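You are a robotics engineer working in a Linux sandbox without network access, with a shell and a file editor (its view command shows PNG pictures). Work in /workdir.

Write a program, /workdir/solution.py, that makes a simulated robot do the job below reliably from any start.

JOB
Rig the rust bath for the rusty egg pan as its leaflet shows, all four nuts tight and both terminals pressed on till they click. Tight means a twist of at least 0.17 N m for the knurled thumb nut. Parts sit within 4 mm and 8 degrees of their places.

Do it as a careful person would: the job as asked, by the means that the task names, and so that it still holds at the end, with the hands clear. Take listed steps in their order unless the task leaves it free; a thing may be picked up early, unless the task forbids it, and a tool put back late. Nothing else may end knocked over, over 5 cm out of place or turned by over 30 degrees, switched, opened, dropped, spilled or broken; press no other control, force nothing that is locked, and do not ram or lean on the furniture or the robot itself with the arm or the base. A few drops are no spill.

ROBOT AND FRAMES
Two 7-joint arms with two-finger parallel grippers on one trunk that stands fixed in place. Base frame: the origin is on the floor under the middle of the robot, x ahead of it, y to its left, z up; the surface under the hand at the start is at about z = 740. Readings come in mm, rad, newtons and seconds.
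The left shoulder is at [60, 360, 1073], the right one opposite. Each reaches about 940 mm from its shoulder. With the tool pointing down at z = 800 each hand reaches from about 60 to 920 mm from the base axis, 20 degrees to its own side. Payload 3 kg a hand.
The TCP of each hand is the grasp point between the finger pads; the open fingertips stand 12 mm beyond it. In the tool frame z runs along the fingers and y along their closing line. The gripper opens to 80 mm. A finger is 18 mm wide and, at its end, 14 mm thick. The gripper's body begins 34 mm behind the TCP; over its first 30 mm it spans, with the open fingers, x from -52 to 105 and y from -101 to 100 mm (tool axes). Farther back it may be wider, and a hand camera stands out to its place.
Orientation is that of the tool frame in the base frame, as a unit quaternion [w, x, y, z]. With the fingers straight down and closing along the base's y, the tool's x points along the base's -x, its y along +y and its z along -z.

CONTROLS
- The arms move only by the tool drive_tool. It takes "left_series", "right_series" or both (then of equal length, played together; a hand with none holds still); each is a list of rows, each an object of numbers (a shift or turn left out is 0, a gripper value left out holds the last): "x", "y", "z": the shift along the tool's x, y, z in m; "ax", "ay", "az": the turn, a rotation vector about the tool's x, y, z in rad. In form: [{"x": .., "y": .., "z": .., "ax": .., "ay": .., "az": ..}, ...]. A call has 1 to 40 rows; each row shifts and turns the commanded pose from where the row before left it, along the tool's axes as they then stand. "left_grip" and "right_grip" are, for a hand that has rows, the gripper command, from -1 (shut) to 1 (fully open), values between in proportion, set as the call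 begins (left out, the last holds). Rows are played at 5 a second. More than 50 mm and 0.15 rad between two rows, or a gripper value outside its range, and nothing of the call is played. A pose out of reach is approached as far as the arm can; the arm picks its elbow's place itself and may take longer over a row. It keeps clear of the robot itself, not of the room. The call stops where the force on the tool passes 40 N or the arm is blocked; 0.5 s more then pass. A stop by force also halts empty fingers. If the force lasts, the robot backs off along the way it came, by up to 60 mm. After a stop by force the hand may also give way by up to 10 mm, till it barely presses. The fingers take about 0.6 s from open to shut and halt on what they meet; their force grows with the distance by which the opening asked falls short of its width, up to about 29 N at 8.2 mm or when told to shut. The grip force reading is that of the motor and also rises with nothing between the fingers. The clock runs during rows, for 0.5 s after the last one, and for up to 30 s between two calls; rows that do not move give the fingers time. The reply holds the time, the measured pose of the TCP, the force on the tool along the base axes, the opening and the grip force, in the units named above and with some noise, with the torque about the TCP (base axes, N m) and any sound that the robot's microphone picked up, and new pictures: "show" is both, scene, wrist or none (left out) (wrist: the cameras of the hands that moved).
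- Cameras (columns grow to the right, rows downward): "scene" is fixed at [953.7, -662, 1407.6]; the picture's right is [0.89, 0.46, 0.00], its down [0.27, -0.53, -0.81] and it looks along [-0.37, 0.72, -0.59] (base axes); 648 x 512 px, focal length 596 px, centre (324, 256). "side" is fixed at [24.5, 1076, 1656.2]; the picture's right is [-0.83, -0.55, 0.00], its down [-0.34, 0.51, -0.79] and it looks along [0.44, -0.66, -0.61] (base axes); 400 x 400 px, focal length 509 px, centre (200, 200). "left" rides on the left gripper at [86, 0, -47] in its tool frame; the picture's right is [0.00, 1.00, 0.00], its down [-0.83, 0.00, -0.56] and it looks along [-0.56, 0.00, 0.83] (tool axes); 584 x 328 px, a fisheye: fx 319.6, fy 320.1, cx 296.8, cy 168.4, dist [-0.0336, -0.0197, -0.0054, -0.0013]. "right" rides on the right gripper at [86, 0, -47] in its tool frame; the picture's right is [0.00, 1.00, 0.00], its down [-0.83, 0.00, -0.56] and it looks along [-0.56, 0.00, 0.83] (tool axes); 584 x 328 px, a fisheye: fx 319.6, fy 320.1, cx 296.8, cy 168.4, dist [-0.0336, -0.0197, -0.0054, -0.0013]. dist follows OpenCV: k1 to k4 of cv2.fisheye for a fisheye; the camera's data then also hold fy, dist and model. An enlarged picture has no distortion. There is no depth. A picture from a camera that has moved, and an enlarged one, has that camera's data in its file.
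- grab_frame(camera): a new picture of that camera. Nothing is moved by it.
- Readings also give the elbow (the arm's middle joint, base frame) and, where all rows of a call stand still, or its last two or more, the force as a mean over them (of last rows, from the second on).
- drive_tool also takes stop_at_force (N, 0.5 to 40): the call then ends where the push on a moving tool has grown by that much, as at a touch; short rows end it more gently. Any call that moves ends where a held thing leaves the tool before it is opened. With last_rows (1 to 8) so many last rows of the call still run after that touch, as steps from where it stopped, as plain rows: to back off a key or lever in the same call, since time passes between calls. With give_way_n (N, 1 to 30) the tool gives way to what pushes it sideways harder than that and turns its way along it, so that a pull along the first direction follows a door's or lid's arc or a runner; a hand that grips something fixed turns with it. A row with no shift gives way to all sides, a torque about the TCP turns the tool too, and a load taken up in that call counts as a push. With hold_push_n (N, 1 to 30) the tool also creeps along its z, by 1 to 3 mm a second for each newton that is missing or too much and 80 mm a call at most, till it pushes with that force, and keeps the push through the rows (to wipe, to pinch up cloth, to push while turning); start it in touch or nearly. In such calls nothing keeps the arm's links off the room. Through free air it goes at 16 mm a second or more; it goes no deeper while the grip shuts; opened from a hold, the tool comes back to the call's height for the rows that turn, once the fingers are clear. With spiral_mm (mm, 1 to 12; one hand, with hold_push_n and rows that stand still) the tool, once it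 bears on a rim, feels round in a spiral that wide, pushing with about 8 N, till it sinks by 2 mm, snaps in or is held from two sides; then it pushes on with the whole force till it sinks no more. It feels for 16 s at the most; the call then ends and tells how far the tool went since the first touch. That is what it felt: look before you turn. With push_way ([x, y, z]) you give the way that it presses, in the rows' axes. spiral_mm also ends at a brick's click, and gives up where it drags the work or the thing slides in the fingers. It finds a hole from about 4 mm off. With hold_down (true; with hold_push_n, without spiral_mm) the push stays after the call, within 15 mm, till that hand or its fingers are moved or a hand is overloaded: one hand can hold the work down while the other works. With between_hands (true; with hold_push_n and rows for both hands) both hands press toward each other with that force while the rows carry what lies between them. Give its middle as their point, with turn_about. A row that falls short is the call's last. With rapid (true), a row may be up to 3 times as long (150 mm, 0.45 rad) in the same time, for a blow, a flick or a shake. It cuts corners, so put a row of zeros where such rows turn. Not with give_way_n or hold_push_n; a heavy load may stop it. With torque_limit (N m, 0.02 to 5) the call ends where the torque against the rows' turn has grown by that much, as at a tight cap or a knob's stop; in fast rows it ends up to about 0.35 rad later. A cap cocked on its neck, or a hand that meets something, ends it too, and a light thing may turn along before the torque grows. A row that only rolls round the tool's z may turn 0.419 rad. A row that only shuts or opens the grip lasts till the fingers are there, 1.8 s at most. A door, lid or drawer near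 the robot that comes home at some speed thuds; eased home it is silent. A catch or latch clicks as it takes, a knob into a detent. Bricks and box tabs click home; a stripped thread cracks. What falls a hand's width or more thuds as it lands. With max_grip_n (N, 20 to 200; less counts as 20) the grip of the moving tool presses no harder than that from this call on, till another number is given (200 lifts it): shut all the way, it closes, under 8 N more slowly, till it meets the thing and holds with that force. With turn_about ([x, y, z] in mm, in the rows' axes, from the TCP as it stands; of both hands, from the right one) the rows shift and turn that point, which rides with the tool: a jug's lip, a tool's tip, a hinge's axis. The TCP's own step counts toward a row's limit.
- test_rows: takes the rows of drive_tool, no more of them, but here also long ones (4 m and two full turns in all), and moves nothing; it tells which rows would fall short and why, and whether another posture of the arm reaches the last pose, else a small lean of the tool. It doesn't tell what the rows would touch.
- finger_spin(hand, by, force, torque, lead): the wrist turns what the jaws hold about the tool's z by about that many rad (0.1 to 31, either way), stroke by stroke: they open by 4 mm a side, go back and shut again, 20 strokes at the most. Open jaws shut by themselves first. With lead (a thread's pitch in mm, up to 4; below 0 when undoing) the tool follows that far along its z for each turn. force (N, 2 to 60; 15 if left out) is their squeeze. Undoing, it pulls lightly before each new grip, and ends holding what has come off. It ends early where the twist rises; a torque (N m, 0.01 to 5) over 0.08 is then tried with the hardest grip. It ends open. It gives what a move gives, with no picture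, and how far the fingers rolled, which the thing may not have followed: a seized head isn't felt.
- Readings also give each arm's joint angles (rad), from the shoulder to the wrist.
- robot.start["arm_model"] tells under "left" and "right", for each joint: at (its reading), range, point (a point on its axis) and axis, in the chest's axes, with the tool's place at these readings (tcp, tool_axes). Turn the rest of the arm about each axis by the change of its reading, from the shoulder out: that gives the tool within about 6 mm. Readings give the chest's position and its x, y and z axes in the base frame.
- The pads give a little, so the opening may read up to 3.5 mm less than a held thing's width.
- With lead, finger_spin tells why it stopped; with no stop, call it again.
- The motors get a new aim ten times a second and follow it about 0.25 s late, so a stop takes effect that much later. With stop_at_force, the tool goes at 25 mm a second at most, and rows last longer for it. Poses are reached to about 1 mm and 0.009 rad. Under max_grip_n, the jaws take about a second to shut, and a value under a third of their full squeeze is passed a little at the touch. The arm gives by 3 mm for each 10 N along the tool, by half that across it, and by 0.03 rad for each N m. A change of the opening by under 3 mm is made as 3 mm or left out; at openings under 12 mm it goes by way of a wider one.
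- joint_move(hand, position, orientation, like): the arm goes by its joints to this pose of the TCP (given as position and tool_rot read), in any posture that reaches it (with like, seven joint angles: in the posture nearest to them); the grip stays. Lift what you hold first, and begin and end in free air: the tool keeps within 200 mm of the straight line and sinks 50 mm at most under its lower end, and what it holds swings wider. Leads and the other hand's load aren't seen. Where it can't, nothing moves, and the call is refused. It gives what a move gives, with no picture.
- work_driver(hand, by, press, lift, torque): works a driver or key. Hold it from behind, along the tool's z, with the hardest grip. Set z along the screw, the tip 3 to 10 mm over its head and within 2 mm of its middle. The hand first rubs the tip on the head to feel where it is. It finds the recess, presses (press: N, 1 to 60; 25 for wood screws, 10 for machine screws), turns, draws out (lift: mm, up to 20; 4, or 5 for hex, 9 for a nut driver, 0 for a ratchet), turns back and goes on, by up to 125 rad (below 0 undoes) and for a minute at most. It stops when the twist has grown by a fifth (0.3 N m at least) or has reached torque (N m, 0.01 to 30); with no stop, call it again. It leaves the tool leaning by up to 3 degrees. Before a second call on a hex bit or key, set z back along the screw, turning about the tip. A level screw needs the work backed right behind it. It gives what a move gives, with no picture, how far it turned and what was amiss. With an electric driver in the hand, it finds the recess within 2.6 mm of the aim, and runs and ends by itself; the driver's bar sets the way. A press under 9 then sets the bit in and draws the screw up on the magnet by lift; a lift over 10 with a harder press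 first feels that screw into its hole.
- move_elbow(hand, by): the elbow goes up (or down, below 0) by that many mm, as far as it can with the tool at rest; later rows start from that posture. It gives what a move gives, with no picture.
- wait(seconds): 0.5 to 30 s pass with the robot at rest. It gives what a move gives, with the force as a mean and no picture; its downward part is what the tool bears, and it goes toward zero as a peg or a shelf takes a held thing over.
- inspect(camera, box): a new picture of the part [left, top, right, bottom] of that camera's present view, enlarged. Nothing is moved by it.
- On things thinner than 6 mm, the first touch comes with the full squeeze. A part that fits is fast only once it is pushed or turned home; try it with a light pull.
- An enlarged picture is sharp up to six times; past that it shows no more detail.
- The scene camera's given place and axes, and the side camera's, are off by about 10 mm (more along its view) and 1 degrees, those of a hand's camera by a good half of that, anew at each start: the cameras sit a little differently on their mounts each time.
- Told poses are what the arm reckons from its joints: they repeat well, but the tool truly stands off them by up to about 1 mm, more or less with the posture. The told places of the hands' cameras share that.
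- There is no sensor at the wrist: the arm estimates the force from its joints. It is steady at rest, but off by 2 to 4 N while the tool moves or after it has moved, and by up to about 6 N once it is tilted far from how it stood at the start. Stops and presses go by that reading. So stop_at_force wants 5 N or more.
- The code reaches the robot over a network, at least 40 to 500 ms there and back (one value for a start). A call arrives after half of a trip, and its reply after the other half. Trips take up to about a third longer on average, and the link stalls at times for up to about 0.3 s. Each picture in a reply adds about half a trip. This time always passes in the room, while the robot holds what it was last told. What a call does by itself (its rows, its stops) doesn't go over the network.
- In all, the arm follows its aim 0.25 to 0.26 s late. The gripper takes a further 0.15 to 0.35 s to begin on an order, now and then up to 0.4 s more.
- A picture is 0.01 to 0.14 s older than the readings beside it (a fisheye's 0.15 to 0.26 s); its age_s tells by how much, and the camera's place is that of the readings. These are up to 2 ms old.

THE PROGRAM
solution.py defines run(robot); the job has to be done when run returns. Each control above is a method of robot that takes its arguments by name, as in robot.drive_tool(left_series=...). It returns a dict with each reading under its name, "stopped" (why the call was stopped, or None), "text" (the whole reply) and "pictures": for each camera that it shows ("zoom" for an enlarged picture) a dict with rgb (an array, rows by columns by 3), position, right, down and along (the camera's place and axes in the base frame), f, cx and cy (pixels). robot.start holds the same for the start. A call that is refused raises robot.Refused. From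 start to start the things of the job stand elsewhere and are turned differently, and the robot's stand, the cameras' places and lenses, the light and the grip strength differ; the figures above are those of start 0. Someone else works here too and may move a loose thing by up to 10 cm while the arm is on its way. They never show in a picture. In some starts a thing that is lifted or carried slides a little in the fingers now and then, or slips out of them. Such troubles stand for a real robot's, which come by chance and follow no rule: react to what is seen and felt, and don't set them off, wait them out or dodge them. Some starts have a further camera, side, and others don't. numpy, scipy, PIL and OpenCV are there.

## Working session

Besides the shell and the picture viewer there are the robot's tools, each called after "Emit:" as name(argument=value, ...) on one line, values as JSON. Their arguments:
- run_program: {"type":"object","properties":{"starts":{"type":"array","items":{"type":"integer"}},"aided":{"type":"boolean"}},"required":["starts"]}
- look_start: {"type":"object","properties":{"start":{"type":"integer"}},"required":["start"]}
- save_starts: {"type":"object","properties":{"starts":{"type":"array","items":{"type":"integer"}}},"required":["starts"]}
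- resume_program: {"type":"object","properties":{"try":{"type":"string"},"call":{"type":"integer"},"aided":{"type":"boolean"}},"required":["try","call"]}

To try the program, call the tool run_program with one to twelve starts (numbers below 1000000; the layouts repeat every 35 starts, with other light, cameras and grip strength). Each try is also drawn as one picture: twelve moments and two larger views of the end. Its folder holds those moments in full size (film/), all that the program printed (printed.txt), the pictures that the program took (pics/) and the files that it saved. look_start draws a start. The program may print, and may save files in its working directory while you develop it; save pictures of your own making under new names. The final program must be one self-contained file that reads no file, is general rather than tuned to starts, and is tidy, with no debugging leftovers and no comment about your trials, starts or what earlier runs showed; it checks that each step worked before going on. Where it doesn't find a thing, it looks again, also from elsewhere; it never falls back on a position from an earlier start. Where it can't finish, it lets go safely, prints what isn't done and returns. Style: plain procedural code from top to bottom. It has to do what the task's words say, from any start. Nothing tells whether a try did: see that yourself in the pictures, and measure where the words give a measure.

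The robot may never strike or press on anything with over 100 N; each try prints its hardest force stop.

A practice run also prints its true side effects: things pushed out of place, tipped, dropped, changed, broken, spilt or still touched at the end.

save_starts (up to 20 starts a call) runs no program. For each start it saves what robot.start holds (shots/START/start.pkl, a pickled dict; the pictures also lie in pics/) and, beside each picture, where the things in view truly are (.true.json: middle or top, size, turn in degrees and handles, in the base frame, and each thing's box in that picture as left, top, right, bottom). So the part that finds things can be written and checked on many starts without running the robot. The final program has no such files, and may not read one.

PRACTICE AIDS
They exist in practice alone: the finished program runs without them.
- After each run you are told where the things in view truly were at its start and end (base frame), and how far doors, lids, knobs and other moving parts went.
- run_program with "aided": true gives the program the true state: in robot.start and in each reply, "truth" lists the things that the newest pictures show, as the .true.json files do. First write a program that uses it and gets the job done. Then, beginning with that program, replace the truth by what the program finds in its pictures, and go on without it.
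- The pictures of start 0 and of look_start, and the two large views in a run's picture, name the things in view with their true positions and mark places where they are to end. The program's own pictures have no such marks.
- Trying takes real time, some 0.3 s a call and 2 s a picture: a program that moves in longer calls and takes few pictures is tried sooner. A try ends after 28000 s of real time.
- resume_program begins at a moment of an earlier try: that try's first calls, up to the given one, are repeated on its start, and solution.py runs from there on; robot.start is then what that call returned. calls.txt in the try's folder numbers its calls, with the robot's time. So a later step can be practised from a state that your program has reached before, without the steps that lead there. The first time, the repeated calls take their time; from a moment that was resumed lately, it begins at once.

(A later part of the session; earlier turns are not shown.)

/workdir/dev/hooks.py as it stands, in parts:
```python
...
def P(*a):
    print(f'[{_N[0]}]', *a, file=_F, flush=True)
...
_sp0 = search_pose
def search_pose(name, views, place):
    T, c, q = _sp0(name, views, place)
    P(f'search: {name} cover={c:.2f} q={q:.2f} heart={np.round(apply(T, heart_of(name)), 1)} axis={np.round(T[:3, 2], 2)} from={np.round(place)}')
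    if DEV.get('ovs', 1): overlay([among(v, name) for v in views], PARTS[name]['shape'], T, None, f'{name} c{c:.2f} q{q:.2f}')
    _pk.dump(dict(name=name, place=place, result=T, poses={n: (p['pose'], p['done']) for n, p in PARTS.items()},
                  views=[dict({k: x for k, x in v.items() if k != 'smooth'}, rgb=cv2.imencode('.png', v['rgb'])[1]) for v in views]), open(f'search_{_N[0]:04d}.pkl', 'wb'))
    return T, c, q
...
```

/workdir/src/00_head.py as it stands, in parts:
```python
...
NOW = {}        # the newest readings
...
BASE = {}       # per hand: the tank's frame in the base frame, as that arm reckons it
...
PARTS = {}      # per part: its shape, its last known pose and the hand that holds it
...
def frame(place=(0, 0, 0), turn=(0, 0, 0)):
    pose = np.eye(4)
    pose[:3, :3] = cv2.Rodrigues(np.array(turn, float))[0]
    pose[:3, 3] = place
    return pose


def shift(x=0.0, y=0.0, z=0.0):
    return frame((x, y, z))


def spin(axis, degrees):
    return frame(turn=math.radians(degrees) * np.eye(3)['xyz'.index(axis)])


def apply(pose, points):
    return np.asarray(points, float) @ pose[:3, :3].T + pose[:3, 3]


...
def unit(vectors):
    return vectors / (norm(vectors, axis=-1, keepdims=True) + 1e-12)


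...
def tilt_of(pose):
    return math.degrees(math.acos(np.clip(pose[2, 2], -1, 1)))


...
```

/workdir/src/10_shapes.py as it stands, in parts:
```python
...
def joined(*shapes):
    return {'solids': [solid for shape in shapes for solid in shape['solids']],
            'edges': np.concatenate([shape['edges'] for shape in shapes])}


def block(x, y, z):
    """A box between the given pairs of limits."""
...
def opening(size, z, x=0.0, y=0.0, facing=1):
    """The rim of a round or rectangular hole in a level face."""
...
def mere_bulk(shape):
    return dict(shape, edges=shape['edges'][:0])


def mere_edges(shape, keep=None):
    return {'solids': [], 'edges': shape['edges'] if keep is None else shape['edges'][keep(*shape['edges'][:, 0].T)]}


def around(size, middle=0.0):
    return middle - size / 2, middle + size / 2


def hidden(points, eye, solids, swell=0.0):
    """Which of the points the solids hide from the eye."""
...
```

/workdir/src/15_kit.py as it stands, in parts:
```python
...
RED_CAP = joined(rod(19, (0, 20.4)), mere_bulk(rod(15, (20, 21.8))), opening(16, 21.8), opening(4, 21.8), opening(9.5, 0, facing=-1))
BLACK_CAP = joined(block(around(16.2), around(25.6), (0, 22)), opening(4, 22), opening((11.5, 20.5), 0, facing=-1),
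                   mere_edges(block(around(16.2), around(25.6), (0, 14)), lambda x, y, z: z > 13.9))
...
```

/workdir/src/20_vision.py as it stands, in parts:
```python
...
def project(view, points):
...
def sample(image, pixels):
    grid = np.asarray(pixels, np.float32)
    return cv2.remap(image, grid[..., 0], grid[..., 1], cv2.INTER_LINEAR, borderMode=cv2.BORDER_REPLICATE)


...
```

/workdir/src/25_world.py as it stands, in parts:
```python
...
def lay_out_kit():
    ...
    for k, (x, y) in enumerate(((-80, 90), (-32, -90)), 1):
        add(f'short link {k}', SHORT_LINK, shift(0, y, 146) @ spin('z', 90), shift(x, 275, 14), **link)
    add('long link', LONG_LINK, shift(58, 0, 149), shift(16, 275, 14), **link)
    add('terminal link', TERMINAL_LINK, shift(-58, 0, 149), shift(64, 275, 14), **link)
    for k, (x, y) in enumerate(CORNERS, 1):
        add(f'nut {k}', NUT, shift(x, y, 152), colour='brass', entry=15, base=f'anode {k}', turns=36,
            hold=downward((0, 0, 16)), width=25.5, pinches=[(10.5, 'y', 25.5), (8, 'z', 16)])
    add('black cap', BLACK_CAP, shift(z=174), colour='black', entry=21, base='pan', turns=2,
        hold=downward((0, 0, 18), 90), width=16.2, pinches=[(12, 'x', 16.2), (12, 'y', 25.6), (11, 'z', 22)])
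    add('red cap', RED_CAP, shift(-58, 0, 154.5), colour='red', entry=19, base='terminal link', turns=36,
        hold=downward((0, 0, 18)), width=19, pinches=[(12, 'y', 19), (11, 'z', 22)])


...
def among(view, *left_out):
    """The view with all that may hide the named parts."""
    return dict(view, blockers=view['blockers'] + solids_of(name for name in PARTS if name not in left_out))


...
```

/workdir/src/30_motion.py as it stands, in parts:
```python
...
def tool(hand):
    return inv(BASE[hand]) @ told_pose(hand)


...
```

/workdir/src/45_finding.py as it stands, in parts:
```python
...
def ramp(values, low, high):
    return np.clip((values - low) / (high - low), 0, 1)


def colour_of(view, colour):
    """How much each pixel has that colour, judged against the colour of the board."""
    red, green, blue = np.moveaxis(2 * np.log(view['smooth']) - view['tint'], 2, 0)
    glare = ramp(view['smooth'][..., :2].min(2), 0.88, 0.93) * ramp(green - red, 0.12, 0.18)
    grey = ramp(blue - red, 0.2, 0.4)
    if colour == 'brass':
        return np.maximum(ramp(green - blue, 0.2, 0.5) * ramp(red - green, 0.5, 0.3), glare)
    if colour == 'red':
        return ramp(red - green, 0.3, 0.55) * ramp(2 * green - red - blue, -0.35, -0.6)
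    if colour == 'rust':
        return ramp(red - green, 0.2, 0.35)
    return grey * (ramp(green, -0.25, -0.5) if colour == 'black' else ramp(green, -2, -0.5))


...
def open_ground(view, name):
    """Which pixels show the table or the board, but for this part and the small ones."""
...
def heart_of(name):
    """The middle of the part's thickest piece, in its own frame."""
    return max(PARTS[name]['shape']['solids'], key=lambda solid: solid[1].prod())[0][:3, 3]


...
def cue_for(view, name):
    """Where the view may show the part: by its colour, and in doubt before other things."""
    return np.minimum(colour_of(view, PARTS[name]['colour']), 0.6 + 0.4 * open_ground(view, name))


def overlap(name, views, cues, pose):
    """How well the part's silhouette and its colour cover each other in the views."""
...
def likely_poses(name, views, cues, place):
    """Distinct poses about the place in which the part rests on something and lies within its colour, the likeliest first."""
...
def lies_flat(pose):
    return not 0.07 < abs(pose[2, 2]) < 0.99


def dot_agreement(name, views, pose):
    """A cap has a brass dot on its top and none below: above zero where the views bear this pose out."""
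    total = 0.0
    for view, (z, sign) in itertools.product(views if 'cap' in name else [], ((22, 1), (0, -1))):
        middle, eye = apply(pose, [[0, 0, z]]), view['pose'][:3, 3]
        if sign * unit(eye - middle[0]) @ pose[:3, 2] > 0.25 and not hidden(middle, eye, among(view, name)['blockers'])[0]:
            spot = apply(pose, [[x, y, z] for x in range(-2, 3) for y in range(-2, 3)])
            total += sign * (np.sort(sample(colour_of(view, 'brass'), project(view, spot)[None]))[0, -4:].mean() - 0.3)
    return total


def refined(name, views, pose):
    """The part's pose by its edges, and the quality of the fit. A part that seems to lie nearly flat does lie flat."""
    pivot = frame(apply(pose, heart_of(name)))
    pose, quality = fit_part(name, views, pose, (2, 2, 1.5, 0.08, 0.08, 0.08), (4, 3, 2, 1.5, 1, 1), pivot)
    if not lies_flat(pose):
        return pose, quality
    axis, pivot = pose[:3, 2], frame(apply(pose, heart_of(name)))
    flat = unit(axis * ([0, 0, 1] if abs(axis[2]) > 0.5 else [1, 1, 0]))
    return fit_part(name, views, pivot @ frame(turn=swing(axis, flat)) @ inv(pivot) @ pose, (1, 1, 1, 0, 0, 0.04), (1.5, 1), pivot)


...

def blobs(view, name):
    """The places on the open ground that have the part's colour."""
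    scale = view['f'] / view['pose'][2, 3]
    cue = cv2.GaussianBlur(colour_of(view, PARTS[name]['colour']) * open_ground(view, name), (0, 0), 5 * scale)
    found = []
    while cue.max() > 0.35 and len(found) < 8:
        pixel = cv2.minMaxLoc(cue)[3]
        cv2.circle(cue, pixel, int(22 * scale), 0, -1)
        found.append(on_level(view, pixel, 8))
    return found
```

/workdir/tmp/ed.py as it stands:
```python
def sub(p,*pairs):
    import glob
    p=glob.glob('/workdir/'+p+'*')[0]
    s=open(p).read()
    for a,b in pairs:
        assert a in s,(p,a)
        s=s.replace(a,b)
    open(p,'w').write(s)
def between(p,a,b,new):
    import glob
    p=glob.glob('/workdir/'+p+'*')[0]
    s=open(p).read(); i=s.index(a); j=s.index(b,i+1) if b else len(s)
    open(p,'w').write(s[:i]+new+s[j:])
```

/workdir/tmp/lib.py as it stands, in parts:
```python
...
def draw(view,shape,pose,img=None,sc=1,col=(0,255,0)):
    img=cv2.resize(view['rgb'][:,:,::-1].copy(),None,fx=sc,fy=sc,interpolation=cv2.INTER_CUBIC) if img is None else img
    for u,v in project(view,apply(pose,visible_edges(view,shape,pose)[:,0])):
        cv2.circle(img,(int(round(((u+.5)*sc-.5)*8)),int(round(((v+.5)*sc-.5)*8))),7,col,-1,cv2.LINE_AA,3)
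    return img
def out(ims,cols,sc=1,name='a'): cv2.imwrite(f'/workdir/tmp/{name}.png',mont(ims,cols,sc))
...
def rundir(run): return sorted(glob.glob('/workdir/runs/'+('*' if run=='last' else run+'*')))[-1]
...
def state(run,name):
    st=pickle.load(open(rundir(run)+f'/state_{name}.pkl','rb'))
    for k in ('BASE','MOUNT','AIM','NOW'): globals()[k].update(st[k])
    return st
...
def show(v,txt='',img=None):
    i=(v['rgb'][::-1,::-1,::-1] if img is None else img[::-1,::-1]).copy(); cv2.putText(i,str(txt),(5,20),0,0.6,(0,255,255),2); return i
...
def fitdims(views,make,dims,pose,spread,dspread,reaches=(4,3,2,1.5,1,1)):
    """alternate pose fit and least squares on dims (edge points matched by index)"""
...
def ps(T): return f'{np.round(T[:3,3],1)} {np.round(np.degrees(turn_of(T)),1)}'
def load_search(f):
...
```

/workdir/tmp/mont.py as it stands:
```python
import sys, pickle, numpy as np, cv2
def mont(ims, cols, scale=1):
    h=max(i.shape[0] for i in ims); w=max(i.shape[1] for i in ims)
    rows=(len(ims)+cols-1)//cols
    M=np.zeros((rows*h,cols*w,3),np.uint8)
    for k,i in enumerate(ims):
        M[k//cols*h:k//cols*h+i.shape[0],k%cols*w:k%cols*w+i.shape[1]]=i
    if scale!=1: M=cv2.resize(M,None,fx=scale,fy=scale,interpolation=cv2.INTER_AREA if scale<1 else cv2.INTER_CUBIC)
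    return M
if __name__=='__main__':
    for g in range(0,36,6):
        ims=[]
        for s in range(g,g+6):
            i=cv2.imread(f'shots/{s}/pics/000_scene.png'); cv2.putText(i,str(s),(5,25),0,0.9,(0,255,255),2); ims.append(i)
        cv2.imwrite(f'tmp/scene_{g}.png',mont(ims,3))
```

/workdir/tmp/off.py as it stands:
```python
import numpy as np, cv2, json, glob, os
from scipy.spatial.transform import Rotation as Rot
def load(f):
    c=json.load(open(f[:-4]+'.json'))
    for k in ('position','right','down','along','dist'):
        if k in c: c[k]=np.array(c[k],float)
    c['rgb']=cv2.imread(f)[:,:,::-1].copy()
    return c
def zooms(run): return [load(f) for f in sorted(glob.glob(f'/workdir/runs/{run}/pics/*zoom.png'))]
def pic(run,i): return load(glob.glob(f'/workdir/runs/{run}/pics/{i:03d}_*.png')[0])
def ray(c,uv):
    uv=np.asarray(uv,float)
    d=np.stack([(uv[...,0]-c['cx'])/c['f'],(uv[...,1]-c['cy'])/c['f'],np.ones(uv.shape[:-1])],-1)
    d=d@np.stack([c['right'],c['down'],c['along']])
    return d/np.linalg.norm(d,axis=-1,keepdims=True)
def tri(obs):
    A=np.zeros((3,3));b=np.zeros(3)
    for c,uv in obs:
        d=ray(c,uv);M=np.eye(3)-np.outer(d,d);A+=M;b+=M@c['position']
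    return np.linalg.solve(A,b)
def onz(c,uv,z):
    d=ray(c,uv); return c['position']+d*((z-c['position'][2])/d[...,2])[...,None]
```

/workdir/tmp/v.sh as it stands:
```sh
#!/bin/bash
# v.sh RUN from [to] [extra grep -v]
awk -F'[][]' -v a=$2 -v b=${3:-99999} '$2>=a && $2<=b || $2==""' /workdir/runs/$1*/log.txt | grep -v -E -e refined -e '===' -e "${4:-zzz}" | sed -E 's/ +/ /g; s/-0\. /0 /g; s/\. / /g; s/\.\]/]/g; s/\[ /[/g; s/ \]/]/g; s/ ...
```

View /workdir/tmp/a.png

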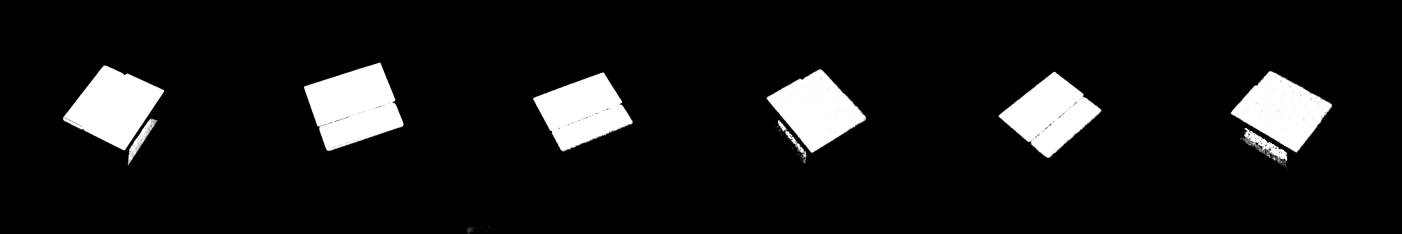

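```bash
cd /workdir && cat > tmp/p.py <<'E'
exec(open('/workdir/tmp/ed.py').read())
sub('src/45',
("""    return np.minimum(colour_of(view, PARTS[name]['colour']), 0.6 + 0.4 * open_ground(view, name))
""","""    cue = colour_of(view, PARTS[name]['colour'])
    if PARTS[name]['colour'] == 'black':
        cue = np.maximum(cue, 0.75 * colour_of(view, 'dark'))
    return np.minimum(cue, 0.6 + 0.4 * open_ground(view, name))
"""),
("""    return grey * (ramp(green, -0.25""","""    if colour == 'dark':
        return ramp(green, -0.9, -1.3)
    return grey * (ramp(green, -0.25"""))
between('src/45','def dot_agreement','def refined','''def dot_agreement(name, views, pose):
    """A cap has a brass dot on its top and none below: above zero where the views bear this pose out."""
    total, spots = 0.0, np.array(list(itertools.product(np.arange(-6.0, 6.1), repeat=2)))
    for view, (z, sign) in itertools.product(views if 'cap' in name else [], ((22, 1), (0, -1))):
        middle, eye = apply(pose, [[0, 0, z]]), view['pose'][:3, 3]
        if sign * unit(eye - middle[0]) @ pose[:3, 2] > 0.15 and not hidden(middle, eye, among(view, name)['blockers'])[0]:
            colours = sample(view['smooth'], project(view, apply(pose, np.insert(spots, 2, z, axis=1)))[None])[0]
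            yellow = 2 * np.log(colours[:, 1] / colours[:, 2])
            dot = np.sort(yellow[norm(spots, axis=1) < 3.1])[-4:].mean() - np.median(yellow)
            total += sign * (ramp(dot, 0.25, 0.5) - 0.5)
    return total


''')
between('src/45','def search_pose','def blobs','''def upended(name, pose):
    return pose @ frame(heart_of(name)) @ spin('y', 180) @ frame(-heart_of(name))


def search_pose(name, views, place):
    """The part's likeliest pose about the place, how well it covers its colour and how well its edges fit."""
    cues = [cue_for(view, name) for view in views]
    seeds = likely_poses(name, views, cues, place)
    seeds = [seed for seed in seeds if lies_flat(seed)][:7] + [seed for seed in seeds if not lies_flat(seed)][:5]

    def judged(seed):
        pose, quality = refined(name, views, seed)
        cover = overlap(name, views, cues, pose)
        return cover + 1.5 * quality + 0.3 * dot_agreement(name, views, pose), pose, cover, quality

    fits = sorted(map(judged, seeds), key=lambda fit: -fit[0])
    fits += [judged(upended(name, fit[1])) for fit in fits[:2] if 'cap' in name]
    return max(fits, key=lambda fit: fit[0])[1:]


''')
E
python3 tmp/p.py; cat > tmp/s3.py <<'E'
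exec(open('/workdir/tmp/lib.py').read())
import re
ims=[]
for f in sorted(glob.glob('/workdir/runs/*/search_*.pkl')):
    if len(sys.argv)>1 and not re.search(sys.argv[1],f): continue
    d,vs=load_search(f); name=d['name']
    if len(sys.argv)>2 and sys.argv[2] not in name: continue
    t=time.time(); T,c,q=search_pose(name,vs,d['place']); R=d['result']
    same=norm(apply(T,heart_of(name))-apply(R,heart_of(name)))<1.5 and T[:3,2]@R[:3,2]>0.99
    if not same or 'cap' in name:
        print(f[14:-4],name,'same' if same else 'DIFF',f'c {c:.2f} q {q:.2f} dot {dot_agreement(name,vs,T):.2f}',np.round(apply(T,heart_of(name)),1),np.round(T[:3,2],2),np.round(R[:3,2],2),f'{time.time()-t:.1f}s')
        if not same: ims+=[show(v,f[-8:-4],draw(v,PARTS[name]['shape'],T))[110:-110,110:-110].copy() for v in vs]
if ims: out(ims,6,.7)
E
python3 tmp/s3.py
```

```text
016_start4/search_0358 black cap same c 0.83 q 0.59 dot 0.00 [  71.2 -222.5    7.2] [ 0.  1. -0.] [ 0.  1. -0.] 2.3s
016_start4/search_0365 red cap same c 0.79 q 0.67 dot 1.00 [   1.3 -321.5    9.8] [-0.  0.  1.] [-0.  0.  1.] 2.4s
023_start0/search_0334 thermometer DIFF c 0.29 q 0.28 dot 0.00 [  81.2 -202.4   10.8] [-0.48  0.5  -0.72] [-0.66  0.21 -0.72] 2.4s
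023_start0/search_0599 black cap same c 0.66 q 0.50 dot 0.50 [  80.5 -409.6    7.2] [-0.64  0.77 -0.  ] [-0.64  0.76 -0.  ] 2.3s
023_start0/search_0619 black cap DIFF c 0.85 q 0.63 dot 0.00 [ -50.  -231.     7.6] [-0.76  0.65 -0.  ] [ 0.76 -0.65  0.  ] 2.4s
023_start30/search_0772 black cap DIFF c 0.73 q 0.74 dot 1.00 [  51.  -403.1    8.2] [ 0.28 -0.96  0.  ] [ 0.36  0.07 -0.93] 2.4s
023_start30/search_0783 black cap DIFF c 0.73 q 0.65 dot 1.00 [  51.2 -403.4    8.4] [ 0.28 -0.96  0.  ] [ 0.37  0.12 -0.92] 2.4s
023_start30/search_0791 black cap same c 0.72 q 0.73 dot 1.00 [  51.2 -403.     7.7] [ 0.28 -0.96 -0.  ] [ 0.28 -0.96 -0.  ] 2.4s
023_start30/search_0840 black cap same c 0.41 q 0.29 dot 1.00 [ -0.    2.7 192.7] [-0.04 -1.    0.  ] [ 0. -1.  0.] 2.5s
```

View /workdir/tmp/a.png

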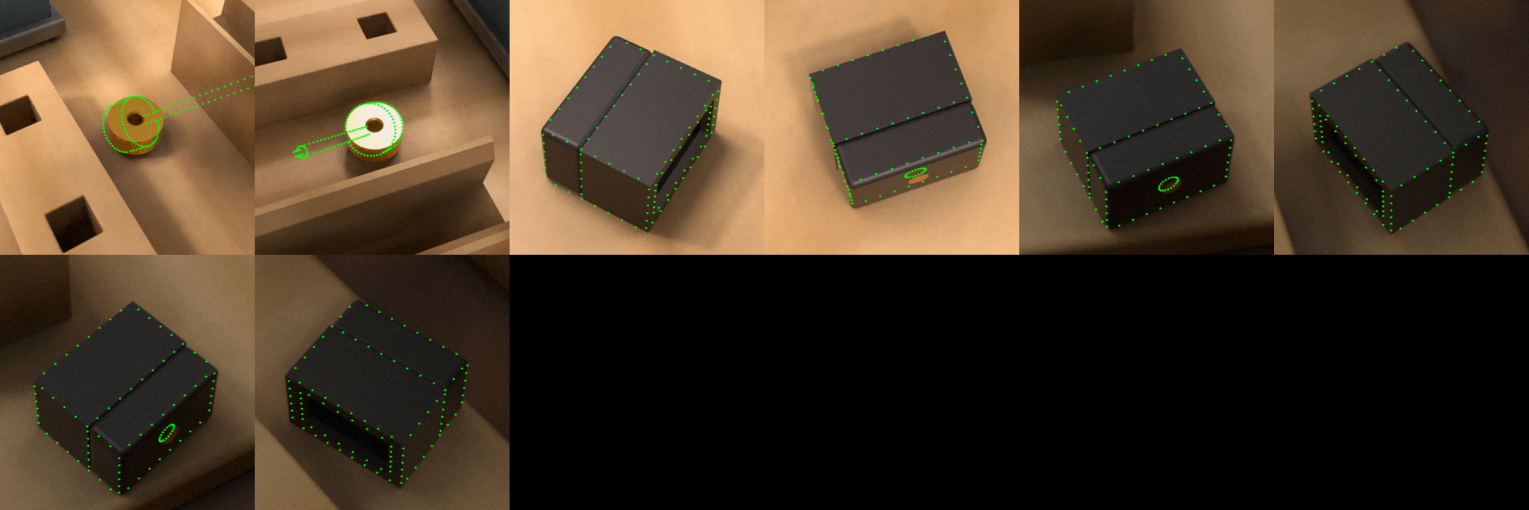

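```bash
cd /workdir && cat > tmp/s4.py <<'E'
exec(open('/workdir/tmp/lib.py').read())
def make(a,b,h,g,a2,b2,dz,dd,ma,mb):
    return joined(block(around(a), around(b), (0, g)), mere_edges(block(around(a2),around(b2),(g,h)),lambda x,y,z:z>g+.5), mere_bulk(block(around(a2),around(b2),(g,h))), opening(dd, dz), opening((ma, mb), 0, facing=-1))
ims=[]
for f in ['016_start4/search_0358','023_start0/search_0599','023_start0/search_0619','023_start30/search_0772','023_start30/search_0783']:
    d,vs=load_search('/workdir/runs/'+f+'.pkl'); name=d['name']
    T,c,q=search_pose(name,vs,d['place'])
    T,dims=fitdims([among(v,name) for v in vs],make,(16.2,25.6,22,14,15.6,25,22.3,4,11.5,20.5),T,(.5,.5,.5,.01,.01,.01),[.5]*10,(2,1.5,1,1,.7,.7))
    print(f,dims,T[2,3])
    for v in vs:
        ims.append(show(v,f[-4:],draw(v,make(*dims),T))[130:-130,130:-130].copy())
        px=project(v,apply(T,[[0,0,22.3],[4,5,22],[-4,-5,22]])); c=2*np.log(sample(v['smooth'],px[None])[0])-v['tint']
        if unit(v['pose'][:3,3]-T[:3,3])@T[:3,2]>.1: print('   G-B',c[:,1]-c[:,2],'R-G',c[:,0]-c[:,1],'G',c[:,1])
out(ims,5,1)
E
python3 tmp/s4.py
```

```text
016_start4/search_0358 [16.36 26.52 22.5  14.36 15.73 25.57 22.54  4.07 11.46 21.  ] 7.168246407736962
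   G-B [ 0.09  0.09 -0.26] R-G [ 0.06  0.08 -0.08] G [-1.13 -1.23 -1.48]
023_start0/search_0599 [16.38 25.8  21.75 13.52 15.22 25.42 22.3   4.   11.4  20.69] 7.264662815999933
023_start0/search_0619 [15.96 25.38 22.92 14.4  15.96 25.42 22.46  4.02 11.51 20.37] 7.44426711358129
   G-B [-0.02 -0.27  0.  ] R-G [ 0.02 -0.1   0.  ] G [-0.82 -1.04 -0.77]
023_start30/search_0772 [16.43 26.19 22.48 14.18 15.87 25.77 23.11  4.1  11.33 21.12] 8.388953689226703
   G-B [1.08 0.17 0.03] R-G [0.39 0.3  0.33] G [-1.43 -2.42 -2.51]
023_start30/search_0783 [16.58 26.34 22.57 14.25 15.77 25.76 23.1   4.03 11.47 20.25] 7.987990024293439
   G-B [0.95 0.32 0.19] R-G [0.36 0.18 0.23] G [-1.88 -2.04 -2.23]
```

View /workdir/tmp/a.png

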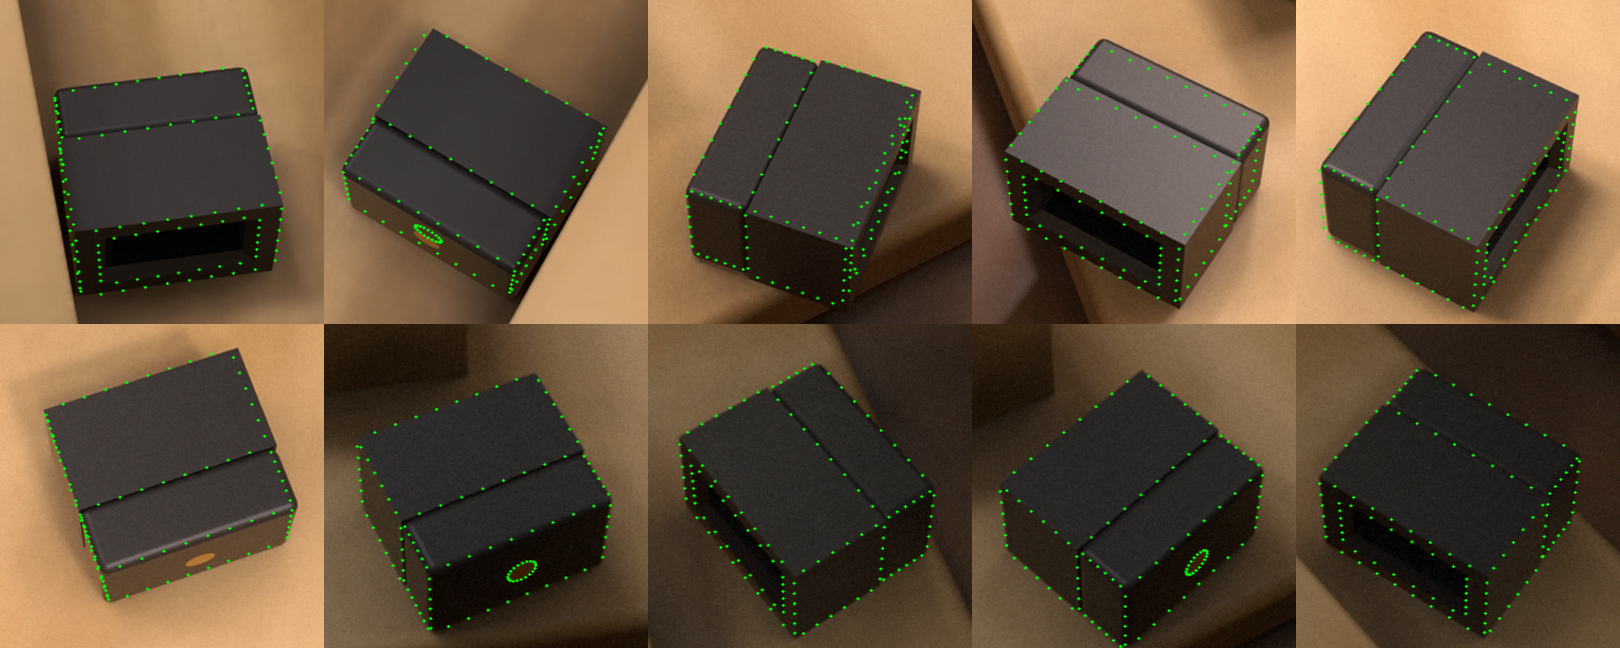

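```bash
cd /workdir && cat > tmp/p.py <<'E'
exec(open('/workdir/tmp/ed.py').read())
between('src/15','BLACK_CAP =','POST =','''BLACK_CAP = joined(block(around(16.4), around(26.2), (0, 22.6)), opening(4, 23), opening((11.5, 20.7), 0, facing=-1),
                   mere_edges(block(around(16.4), around(26.2), (0, 14.3)), lambda x, y, z: z > 14.2))
''')
sub('src/25',("width=16.2, pinches=[(12, 'x', 16.2), (12, 'y', 25.6), (11, 'z', 22)]","width=16.4, pinches=[(12, 'x', 16.4), (12, 'y', 26.2), (11.3, 'z', 22.6)]"))
between('src/45','def dot_agreement','def refined','''def dot_agreement(name, views, pose):
    """A cap has a brass dot on its top and none below: above zero where the views bear this pose out."""
    total, spots = 0.0, np.array(list(itertools.product(np.linspace(-2.5, 2.5, 15), repeat=2)))
    for view, (z, sign) in itertools.product(views if 'cap' in name else [], ((22.5, 1), (0, -1))):
        middle, eye = apply(pose, [[0, 0, z]]), view['pose'][:3, 3]
        if sign * unit(eye - middle[0]) @ pose[:3, 2] > 0.15 and not hidden(middle, eye, among(view, name)['blockers'])[0]:
            yellow = sample(colour_of(view, 'yellow'), project(view, middle + spots @ view['pose'][:3, :2].T)[None])[0]
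            total += sign * (np.sort(yellow)[-8:].mean() - 0.5)
    return total


''')
sub('src/45',("""    if colour == 'dark':""","""    if colour == 'yellow':
        return ramp(green - blue, 0.25, 0.5) * ramp(green, -2.4, -1.9)
    if colour == 'dark':"""))
E
python3 tmp/p.py; python3 tmp/s3.py . cap
```

```text
016_start4/search_0358 black cap same c 0.84 q 0.77 dot 0.76 [  70.8 -222.3    6.9] [0.03 1.   0.  ] [ 0.  1. -0.] 2.7s
016_start4/search_0365 red cap same c 0.79 q 0.67 dot 1.00 [   1.3 -321.5    9.8] [-0.  0.  1.] [-0.  0.  1.] 3.0s
023_start0/search_0599 black cap DIFF c 0.63 q 0.67 dot 0.44 [  81.1 -409.3    8.7] [-0.62  0.78 -0.  ] [-0.64  0.76 -0.  ] 2.8s
023_start0/search_0619 black cap DIFF c 0.83 q 0.75 dot 0.75 [ -50.1 -230.7    7.3] [-0.77  0.64 -0.  ] [ 0.76 -0.65  0.  ] 3.1s
023_start30/search_0772 black cap DIFF c 0.73 q 0.95 dot 0.96 [  51.2 -403.2    8.4] [ 0.28 -0.96  0.  ] [ 0.36  0.07 -0.93] 2.8s
023_start30/search_0783 black cap DIFF c 0.72 q 0.91 dot 0.61 [  51.6 -403.4    8.1] [ 0.28 -0.96  0.  ] [ 0.37  0.12 -0.92] 2.8s
023_start30/search_0791 black cap same c 0.72 q 0.94 dot 0.93 [  51.5 -403.1    7.8] [ 0.28 -0.96  0.  ] [ 0.28 -0.96 -0.  ] 2.8s
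023_start30/search_0840 black cap DIFF c 0.42 q 0.38 dot 1.00 [ -0.3   3.9 193.9] [ 0.03 -1.   -0.  ] [ 0. -1.  0.] 3.0s
```

```bash
cd /workdir && W=200 tmp/v.sh 023_start30 815 835 | head -20; cat tmp/tx.py; python3 - <<'E'
import pickle,glob
L=pickle.load(open('/workdir/runs/023_start30/log.pkl','rb'))
for n,c,a,r in L:
    if 824<=n<=834: print(n,c,a,r.get('right_position'),r.get('right_ft_force'),r.get('right_gripper_width'),r.get('stopped'),{k:v for k,v in r.items() if not k.startswith(('left','right','chest','text','pictures','time'))})
E
```

```text
[817] PLAN black cap right size 16.2 seat pick [139.1 -334.4 90.8] [-90.1 155.8 0] lean 0 0 0.3s
[819] take: black cap q=0.82 [139.4 -334.9 72.7] [0 0 -30] d=[0.3 -0.6 0] [0 0 -0.1]
[824] gauge: black cap q=0.69 [1.4 0.7 199.6] [-0.3 0.3 -0.1] d=[0.2 -0.1 -0.1] [0 0.4 0] [0.1 0.2 -0.4] [0 0 -0]
[824] refit: pan q=0.52 [-0.4 -0.1 16.6] [0 0.4 0] d=[0.1 0 0] [0 0.1 0] [0.1 0.2 -0.4] [0 0 -0]
[828] gauge: black cap q=0.62 [1.1 0.3 176.5] [-0.1 -0.1 -0.1] d=[0.2 0.1 0.1] [0 0 -0] [0.3 0.3 0.2] [0 0 0]
[829] > heard: snap
[829] let go black cap [2.7 0.3 174.2] [0.4 -0.4 0.1] lean 1 w 16.1 F [-4.2, -5.3, 28.1]
[831] TROUBLE the right hand was stopped on its way
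[833] --- advance black cap t 1952.2
# tx.py RUN a b : positions and odd texts of calls
import pickle,sys,glob
d=sorted(glob.glob('/workdir/runs/'+sys.argv[1]+'*'))[-1]
for n,c,a,r in pickle.load(open(d+'/log.pkl','rb')):
    if int(sys.argv[2])<=n<=int(sys.argv[3]) and c!='inspect':
        t=[l for l in (r.get('text') or '').split('\n') if not l.startswith(('time_s','left_','right_','chest','stops so')) and 'joints allow' not in l]
        h=sys.argv[4] if len(sys.argv)>4 else None
        print(n,c[:6],{k:round(v,2) if isinstance(v,float) else v for k,v in a.items()},*([r.get(h+k) for k in ('_position','_ft_force','_gripper_width')] if h else [r.get('left_position'),r.get('right_position')]),' | '.join(t).replace("the force on the tool changed by as much as was asked; the commanded pose now lies on the row's line, as far along as the tool got",'touch')[:230])
824 inspect {'camera': 'right', 'box': [133, 0, 461, 328]} None None None None {'stopped': None, '1.39 times; it has an f, cx and cy of its own': ''}
825 drive_tool {} [560.4, 207.1, 965.6] [-1.5, -0.9, 1.8] 16.1 None {'stopped': None}
826 drive_tool {'stop_at_force': 8} [560.7, 206.8, 952.3] [-1.6, 0.2, 0.7] 16.1 None {'stopped': None}
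827 drive_tool {'stop_at_force': 8} [560.5, 206.8, 946.6] [-2.6, -0.6, 0.8] 16.1 None {'stopped': None}
828 inspect {'camera': 'right', 'box': [133, 0, 461, 328]} None None None None {'stopped': None, '1.39 times; it has an f, cx and cy of its own': ''}
829 drive_tool {'hold_push_n': 28} [562.2, 207.0, 944.6] [-4.2, -5.3, 28.1] 16.1 None {'stopped': None, 'heard': 'snap'}
830 drive_tool {'right_grip': -0.4475} [562.7, 207.2, 944.7] [-1.0, -0.3, 1.0] 22.3 None {'stopped': None}
831 drive_tool {} [561.2, 206.3, 988.1] [-1.4, -1.1, -0.5] 22.0 None {'stopped': None}
832 drive_tool {'right_grip': -0.22499999999999998} [561.3, 206.4, 988.2] [-1.4, -1.4, -0.6] 31.0 None {'stopped': None}
833 drive_tool {} [560.7, 207.0, 1028.4] [-1.8, -0.3, -0.2] 31.0 None {'stopped': None}
834 drive_tool {} [398.5, -579.7, 1099.2] [-1.9, -0.2, 0.7] 31.0 None {'stopped': None}
```

```bash
cd /workdir && W=200 tmp/v.sh 023_start0 280 296; cat > tmp/a1.py <<'E'
exec(open('/workdir/tmp/lib.py').read())
st=state('023_start0','nut4')
am=pickle.load(open('/workdir/shots/0/start.pkl','rb')); am=am['arm_model']
def fk(h,q):
    m=am[h]; T=np.eye(4); P=[]
    for j,a in zip(m['joints'],q):
        p=np.array(j['point'],float); ax=np.array(j['axis'],float)
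        P.append((apply(T,p),T[:3,:3]@ax)); T=T@frame(p)@frame(turn=ax*(a-j['at']))@frame(-p)
    return P,apply(T,m['tcp'])
print(am['right'].keys())
L=pickle.load(open(rundir('023_start0')+'/log.pkl','rb'))
for n,c,a,r in L:
    if n in (290,291,292):
        NOW.update(r); P,t=fk('right',r['right_joint angles']); B=inv(BASE['right'])@shift(0,0,1073)
        print(n,ps(tool('right')),tool('right')[:3,2],r['right_joint angles'],'elbow',apply(inv(BASE['right']),r['right_elbow']))
        for k in (3,4,5,6): print('   j',k+1,apply(B,P[k][0]),B[:3,:3]@P[k][1])
E
python3 tmp/a1.py
```

```text
[280] --- advance thermometer t 438.6
[286] search: thermometer cover=0.37 q=0.71 heart=[34.9 -267.2 41.1] axis=[0.16 0.99 0] from=[35 -267 41]
[288] PLAN thermometer right size 24 [139 -335 4] pick [35.5 -263.5 47.6] [120 101.9 -32.2] lean 30 60 5.4s
[290] take: thermometer q=0.94 [21.7 -340.9 41.2] [-76.2 -64.5 -76.2] d=[-0.9 -0.2 0.1] [0 0 -0.1]
[291] > the right forearm leant on something, up to 17 N
[292] > the right forearm leant on something, up to 25 N
[293] > stopped in row 4 (right hand): the held thing left the tool; the commanded pose is now the measured one
[293] TROUBLE the right hand was stopped on its way
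[295] --- advance thermometer t 464.3
dict_keys(['at', 'range', 'point', 'axis', 'slides', 'tcp', 'tool_axes'])Traceback (most recent call last):
  File "/workdir/tmp/a1.py", line 14, in <module>
    NOW.update(r); P,t=fk('right',r['right_joint angles']); B=inv(BASE['right'])@shift(0,0,1073)
                                  ~^^^^^^^^^^^^^^^^^^^^^^
KeyError: 'right_joint angles'
```

```bash
cd /workdir && python3 - <<'E'
import pickle
L=pickle.load(open('/workdir/runs/023_start0/log.pkl','rb'))
print([ (k,v) for k,v in L[290][3].items() if k not in('text','pictures')])
am=pickle.load(open('/workdir/shots/0/start.pkl','rb'))['arm_model']; print(am['right'])
E
```

```text
[('stopped', None), ('time_s', 459.2), ('left_position', [399.5, 579.7, 1098.9]), ('left_tool_rot', [0.002, -0.001, 1.0, 0.001]), ('left_ft_force', [-0.1, -0.9, 1.0]), ('left_wrist_torque', [-0.04, -0.01, 0.2]), ('left_gripper_width', 80.0), ('left_finger_force', 0.1), ('left_joint angles', [-0.885, -0.482, 0.279, 2.464, 0.141, 1.143, -0.693]), ('left_elbow', [29.2, 287.1, 1390.2]), ('right_position', [597.2, -157.2, 802.6]), ('right_tool_rot', [0.166, 0.737, 0.626, -0.194]), ('right_ft_force', [0.1, 0.6, 2.1]), ('right_wrist_torque', [-0.07, -0.05, -0.09]), ('right_gripper_width', 33.5), ('right_finger_force', 0.1), ('right_joint angles', [1.347, 1.019, -0.974, 1.85, 0.464, 1.016, 1.93]), ('right_elbow', [191.1, -88.8, 1199.0]), ("right joints allow a turn about the tool's z of", [0.349, -6.283]), ('the right forearm leant on something, up to 17 N', ''), ('chest position', [-0.4, 0.2, 1073.0]), ('chest axes', [[1.0, 0.0, 0.0003], [0.0, 1.0, 0.0], [-0.0003, 0.0, 1.0]])]
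{'at': [0.14259, 0.18012, 0.08203, 1.91183, -0.01693, 1.04964, 0.23265], 'range': [[-2.86234, 2.86234], [-1.72788, 1.72788], [-2.86234, 2.86234], [0.10472, 3.03687], [-2.86234, 2.86234], [-0.57596, 3.12414], [-3.64774, 2.07694]], 'point': [[60.0, -360.0, 0.0], [60.0, -360.0, 0.0], [116.0, -352.0, 310.9], [195.1, -333.8, 296.2], [559.6, -249.2, 176.8], [559.6, -249.2, 176.8], [645.4, -229.0, 69.8]], 'axis': [[0.0, 0.0, 1.0], [-0.1421, 0.9899, 0.0], [0.1773, 0.0255, 0.9838], [-0.2214, 0.9751, 0.0147], [0.8444, 0.1992, -0.4973], [-0.2296, 0.9733, 0.0], [0.0008, 0.0002, -1.0]], 'slides': [False, False, False, False, False, False, False], 'tcp': [645.5, -229.0, -30.2], 'tool_axes': [[-1.0, 0.001, -0.0008], [0.001, 1.0, 0.0002], [0.0008, 0.0002, -1.0]]}
```

```bash
cd /workdir && cat > tmp/a1.py <<'E'
exec(open('/workdir/tmp/lib.py').read())
st=state('023_start0','nut4')
am=pickle.load(open('/workdir/shots/0/start.pkl','rb')); am=am['arm_model']
def fk(h,q):
    m=am[h]; T=np.eye(4); P=[]
    for p,ax,at,a in zip(m['point'],m['axis'],m['at'],q):
        p=np.array(p,float); ax=np.array(ax,float)
        P.append((apply(T,p),T[:3,:3]@ax)); T=T@frame(p)@frame(turn=ax*(a-at))@frame(-p)
    return P,apply(T,m['tcp'])
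L=pickle.load(open(rundir('023_start0')+'/log.pkl','rb'))
for n,c,a,r in L:
    if n in (291,292):
        NOW.update(r); P,t=fk('right',r['right_joint angles']); B=inv(BASE['right'])@shift(0,0,1073)
        print(n,ps(tool('right')),tool('right')[:3,2],r['right_joint angles'],'elbow',apply(inv(BASE['right']),r['right_elbow']))
        for k in (3,4,5,6): print('   j',k+1,apply(B,P[k][0]),B[:3,:3]@P[k][1])
# elbow azimuth stats for low poses
for run in ('023_start0','023_start30'):
  st=state(run,'nut4')
  for n,c,a,r in pickle.load(open(rundir(run)+'/log.pkl','rb')):
    if c=='drive_tool' and 'right_grip' in a and a['right_grip']==-1:
        NOW.update(r); P,t=fk('right',r['right_joint angles']); B=inv(BASE['right'])@shift(0,0,1073); T=tool('right')
        W=apply(B,P[5][0]); S=apply(B,P[0][0]); E=apply(B,P[3][0]); u=unit(W-S); up=unit(np.array([0,0,1])-u*u[2]); e=(E-S)-u*((E-S)@u)
        print(n,np.round(T[:3,3]),'lean',round(180-tilt_of(T)),'W',np.round(W),'swivel',round(np.degrees(np.arctan2(e@np.cross(u,up),e@up))),'a6',B[:3,:3]@P[5][1],'j5,j7',r['right_joint angles'][4],r['right_joint angles'][6])
E
python3 tmp/a1.py
```

```text
291 [  36.4 -262.5   50.8] [120.3 102.1 -31.7] [-0.08 -0.49 -0.87] [1.347, 1.019, -0.974, 1.85, 0.464, 1.016, 1.93] elbow [-369.68 -193.79  447.22]
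   j 4 [-369.11 -194.03  447.42] [-0.45  0.55 -0.7 ]
   j 5 [ -32.44 -175.68  245.95] [ 0.79 -0.13 -0.6 ]
   j 6 [ -32.44 -175.68  245.95] [-0.21  0.86 -0.46]
   j 7 [  44.86 -214.79  137.71] [-0.08 -0.49 -0.87]
292 [  36.3 -262.1   51.3] [120. 102. -32.] [-0.08 -0.49 -0.87] [1.349, 1.021, -0.976, 1.847, 0.461, 1.021, 1.934] elbow [-369.68 -193.79  447.22]
   j 4 [-369.52 -193.62  446.95] [-0.45  0.55 -0.71]
   j 5 [ -32.34 -174.43  246.42] [ 0.79 -0.13 -0.6 ]
   j 6 [ -32.34 -174.43  246.42] [-0.22  0.86 -0.47]
   j 7 [  44.87 -213.81  138.22] [-0.08 -0.49 -0.87]
27 [ 139. -226.  168.] lean 0 W [  58. -261.  375.] swivel 3 a6 [-0.39  0.92  0.01] j5,j7 -0.07 0.398
91 [  34. -186.  126.] lean 1 W [ -45. -232.  332.] swivel 3 a6 [-0.51  0.86 -0.  ] j5,j7 -0.082 0.531
111 [  35. -241.  126.] lean 1 W [ -47. -278.  332.] swivel 2 a6 [-0.41  0.91  0.  ] j5,j7 -0.038 0.415
131 [  34. -295.  127.] lean 0 W [ -50. -324.  333.] swivel 2 a6 [-0.34  0.94 -0.  ] j5,j7 -0.054 0.346
151 [  34. -350.  126.] lean 0 W [ -53. -371.  332.] swivel 1 a6 [-0.24  0.97 -0.  ] j5,j7 -0.042 0.232
243 [ 213. -145.   15.] lean 0 W [ 129. -171.  222.] swivel -17 a6 [-0.3   0.95 -0.  ] j5,j7 0.332 0.185
272 [ -50. -229.   16.] lean 0 W [-127. -271.  223.] swivel 0 a6 [-0.47  0.88  0.  ] j5,j7 -0.009 -0.552
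292 [  36. -262.   51.] lean 30 W [ -32. -174.  246.] swivel -45 a6 [-0.22  0.86 -0.47] j5,j7 0.461 1.934
348 [ -26. -264.   24.] lean 20 W [ -59. -250.  246.] swivel -3 a6 [-0.59  0.79 -0.14] j5,j7 -0.202 -3.569
368 [ 140. -336.   89.] lean 0 W [  52. -353.  295.] swivel 0 a6 [-0.19  0.98  0.  ] j5,j7 0.012 -0.864
473 [ 208. -225.   16.] lean 0 W [ 121. -240.  223.] swivel -15 a6 [-0.17  0.99  0.  ] j5,j7 0.34 0.026
498 [ -53. -279.   15.] lean 0 W [-131. -319.  222.] swivel 2 a6 [-0.46  0.89 -0.  ] j5,j7 -0.119 -0.449
534 [122. -42.  20.] lean 20 W [ 118. -113.  233.] swivel 27 a6 [-0.5   0.83  0.26] j5,j7 -0.22 -2.257
554 [ 140. -335.   88.] lean 0 W [  56. -361.  295.] swivel 6 a6 [-0.29  0.96  0.  ] j5,j7 -0.157 -1.093
580 [  83. -203.   16.] lean 0 W [   3. -242.  222.] swivel 1 a6 [-0.43  0.91  0.  ] j5,j7 -0.03 0.777
605 [  79. -410.   18.] lean 10 W [ -36. -426.  209.] swivel 4 a6 [0.06 0.99 0.12] j5,j7 0.133 -0.764
626 [ -47. -233.   17.] lean 10 W [ -93. -288.  230.] swivel 10 a6 [-0.43  0.89  0.14] j5,j7 -0.08 -1.974
646 [ 140. -336.   92.] lean 0 W [  58. -365.  299.] swivel 9 a6 [-0.34  0.94 -0.  ] j5,j7 -0.239 -0.744
27 [ 140. -226.  167.] lean 1 W [  65. -269.  374.] swivel 3 a6 [-0.49  0.87  0.  ] j5,j7 -0.056 0.513
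143 [  34. -295.  126.] lean 0 W [ -44. -337.  333.] swivel 1 a6 [-0.47  0.88  0.  ] j5,j7 -0.03 0.49
163 [  34. -350.  126.] lean 0 W [ -47. -385.  333.] swivel 1 a6 [-0.4   0.92  0.  ] j5,j7 -0.037 0.407
266 [ 204. -322.   21.] lean 20 W [ 159. -396.  230.] swivel 11 a6 [-0.12  0.94  0.31] j5,j7 0.155 1.122
311 [ -50. -230.   16.] lean 0 W [ -84. -311.  223.] swivel 24 a6 [-0.93  0.38 -0.  ] j5,j7 -0.813 0.15
331 [ -48. -297.   18.] lean 30 W [ -33. -274.  242.] swivel 27 a6 [-0.88  0.48  0.01] j5,j7 -0.728 0.024
351 [ 140. -335.   88.] lean 0 W [  71. -389.  295.] swivel 24 a6 [-0.62  0.78 -0.  ] j5,j7 -0.567 -0.204
456 [  97. -287.   17.] lean 10 W [   3. -354.  210.] swivel 10 a6 [-0.73  0.68 -0.12] j5,j7 -0.539 0.785
522 [ -53. -160.   19.] lean 30 W [-179. -185.  204.] swivel -28 a6 [0.6  0.63 0.5 ] j5,j7 1.946 -1.696
542 [ 139. -335.   88.] lean 0 W [  53. -322.  295.] swivel -43 a6 [ 0.14  0.99 -0.  ] j5,j7 0.918 -1.361
613 [ 140. -334.   87.] lean 0 W [  53. -319.  294.] swivel -48 a6 [0.17 0.98 0.  ] j5,j7 1.007 -1.571
641 [ 180. -222.   18.] lean 10 W [ 132. -242.  237.] swivel -47 a6 [-0.22  0.97  0.04] j5,j7 0.916 -2.913
661 [ 139. -335.   88.] lean 0 W [  54. -316.  295.] swivel -56 a6 [0.21 0.98 0.  ] j5,j7 1.127 -1.264
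709 [ 177. -324.   21.] lean 10 W [ 125. -310.  239.] swivel -63 a6 [ 0.07  1.   -0.05] j5,j7 1.154 -0.316
733 [ -51. -233.   20.] lean 30 W [-136. -284.  222.] swivel -39 a6 [0.64 0.64 0.43] j5,j7 1.868 -2.115
753 [ 139. -335.   89.] lean 0 W [  53. -317.  296.] swivel -51 a6 [ 0.19  0.98 -0.  ] j5,j7 1.052 -1.059
774 [  51. -403.   55.] lean 0 W [ -31. -372.  263.] swivel -40 a6 [ 0.35  0.94 -0.  ] j5,j7 1.037 -1.407
801 [  53. -408.   17.] lean 20 W [   2. -430.  234.] swivel -31 a6 [0.58 0.78 0.21] j5,j7 1.222 -2.47
821 [ 139. -334.   91.] lean 0 W [  52. -321.  298.] swivel -44 a6 [ 0.15  0.99 -0.  ] j5,j7 0.93 -1.197
```

```bash
cd /workdir && grep -h "seat_part:" runs/02[23]*/log.txt | sed -E 's/ +/ /g; s/ d=(\[[^]]*\] \[[^]]*\]).*/ d=\1/; s/^\[[0-9]*\] seat_part: //' | sort | cut -c1-110 | awk '{print}' | sed -E 's/\[[^]]*\] \[[^]]*\] d=//' | paste - - | head -50; grep -h "heard" runs/02[23]*/log.txt | cut -c1-120 | head
```

```text
anode 1 q=0.60 [ 0.3 0.2 -0.2] [ 0.1 0.1 -0.3]	anode 1 q=0.76 [ 0.2 -0.1 -0.6] [ 0.1 0. -0.1]
anode 2 q=0.64 [-0.1 -0.1 -0.5] [ 0.1 0.1 -0.1]	anode 2 q=0.72 [-0. -0.1 -0.6] [ 0.3 -0.1 -0.2]
anode 3 q=0.54 [-0.1 0.4 -0.4] [ 0. 0.1 -0.1]	anode 3 q=0.72 [-0.2 -0. -0.5] [-0. -0.2 0. ]
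anode 4 q=0.56 [ 0.1 0.5 -0.2] [ 0. -0.1 -0.2]	anode 4 q=0.59 [ 0.6 0.4 -0.2] [ 0.2 -0.5 -0. ]
bridge q=0.81 [ 0.7 -0.7 -0. ] [-0.1 -0.3 -0.1]	bridge q=0.86 [-0.3 -0.1 0.3] [ 0.2 -0.2 0. ]
long link q=0.70 [ 0.6 0.5 -0.9] [-0.1 0.4 -0.1]	long link q=0.79 [ 0.2 -0.2 -0.5] [ 0.1 0.1 -0.3]
nut 1 q=0.84 [-0.7 0.2 0.7] [-0.1 -0.2 -0. ]	nut 1 q=0.87 [-0.6 -0.2 0.6] [-0. -0.2 -0. ]
nut 2 q=0.80 [-0.3 0. 0.2] [-0.1 -0.1 -0. ]	nut 2 q=0.87 [-0.2 -0.3 0.8] [-0. -0.4 -0. ]
nut 3 q=0.78 [-0.5 -0.2 0.5] [-0. -0.3 -0. ]	nut 3 q=0.82 [-0.5 0. 0.3] [ 0. 0.1 -0. ]
nut 4 q=0.78 [-0.4 -0.2 0.6] [ 0.1 -0.4 -0. ]	nut 4 q=0.80 [-0.2 0.1 0.4] [-0.3 -0.4 -0. ]
pan q=0.56 [-0.4 0.2 -0.3] [0.1 0.2 0.2]	pan q=0.63 [-0.6 -0.1 -0.4] [ 0. 0.3 -0. ]
pan q=0.65 [-1.2 0.1 -0.2] [0.1 0.4 0.1]	screen 1 q=0.71 [0.4 0.4 0.3] [ 0. -0.1 0.1]
screen 1 q=0.73 [ 0.1 -0.3 0.2] [ 0.3 -0.2 -0.1]	screen 1 q=0.87 [ 0.3 -0.3 -0. ] [ 0.1 -0.1 0. ]
screen 2 q=0.73 [ 0.2 -0.2 -0.1] [ 0.1 -0.3 0. ]	screen 2 q=0.83 [ 0.6 0.5 -0. ] [ 0.2 -0. 0.1]
screen 2 q=0.87 [-0.2 -0.5 -0. ] [0.2 0. 0.1]	short link 1 q=0.75 [ 1. -0.7 -0.4] [ 0. -0.5 0.2]
short link 1 q=0.83 [ 1. -0.4 -0.3] [ 0.2 -0.5 0.1]	short link 2 q=0.65 [ 0.4 -0.6 -0.1] [ 0.4 -0.1 -0.1]
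short link 2 q=0.67 [ 0.3 -0.8 -0. ] [ 0.2 -0.3 0.2]	terminal link q=0.58 [0.9 0.6 0. ] [-0. -0.1 -0.1]
terminal link q=0.62 [ 1.2 0.4 -0.4] [-0.3 0.1 -0.3]	thermometer q=0.69 [ 0.2 0.2 -0.1] [ 0.3 0.5 -0. ]
thermometer q=0.75 [ 0.5 0.7 -0.1] [ 0.2 0.5 -0. ]	
[662]   > drive_tool heard: thud | stopped in row 5 (right hand): the held thing left the tool; the commanded pose is no
[829]   > drive_tool heard: snap
```

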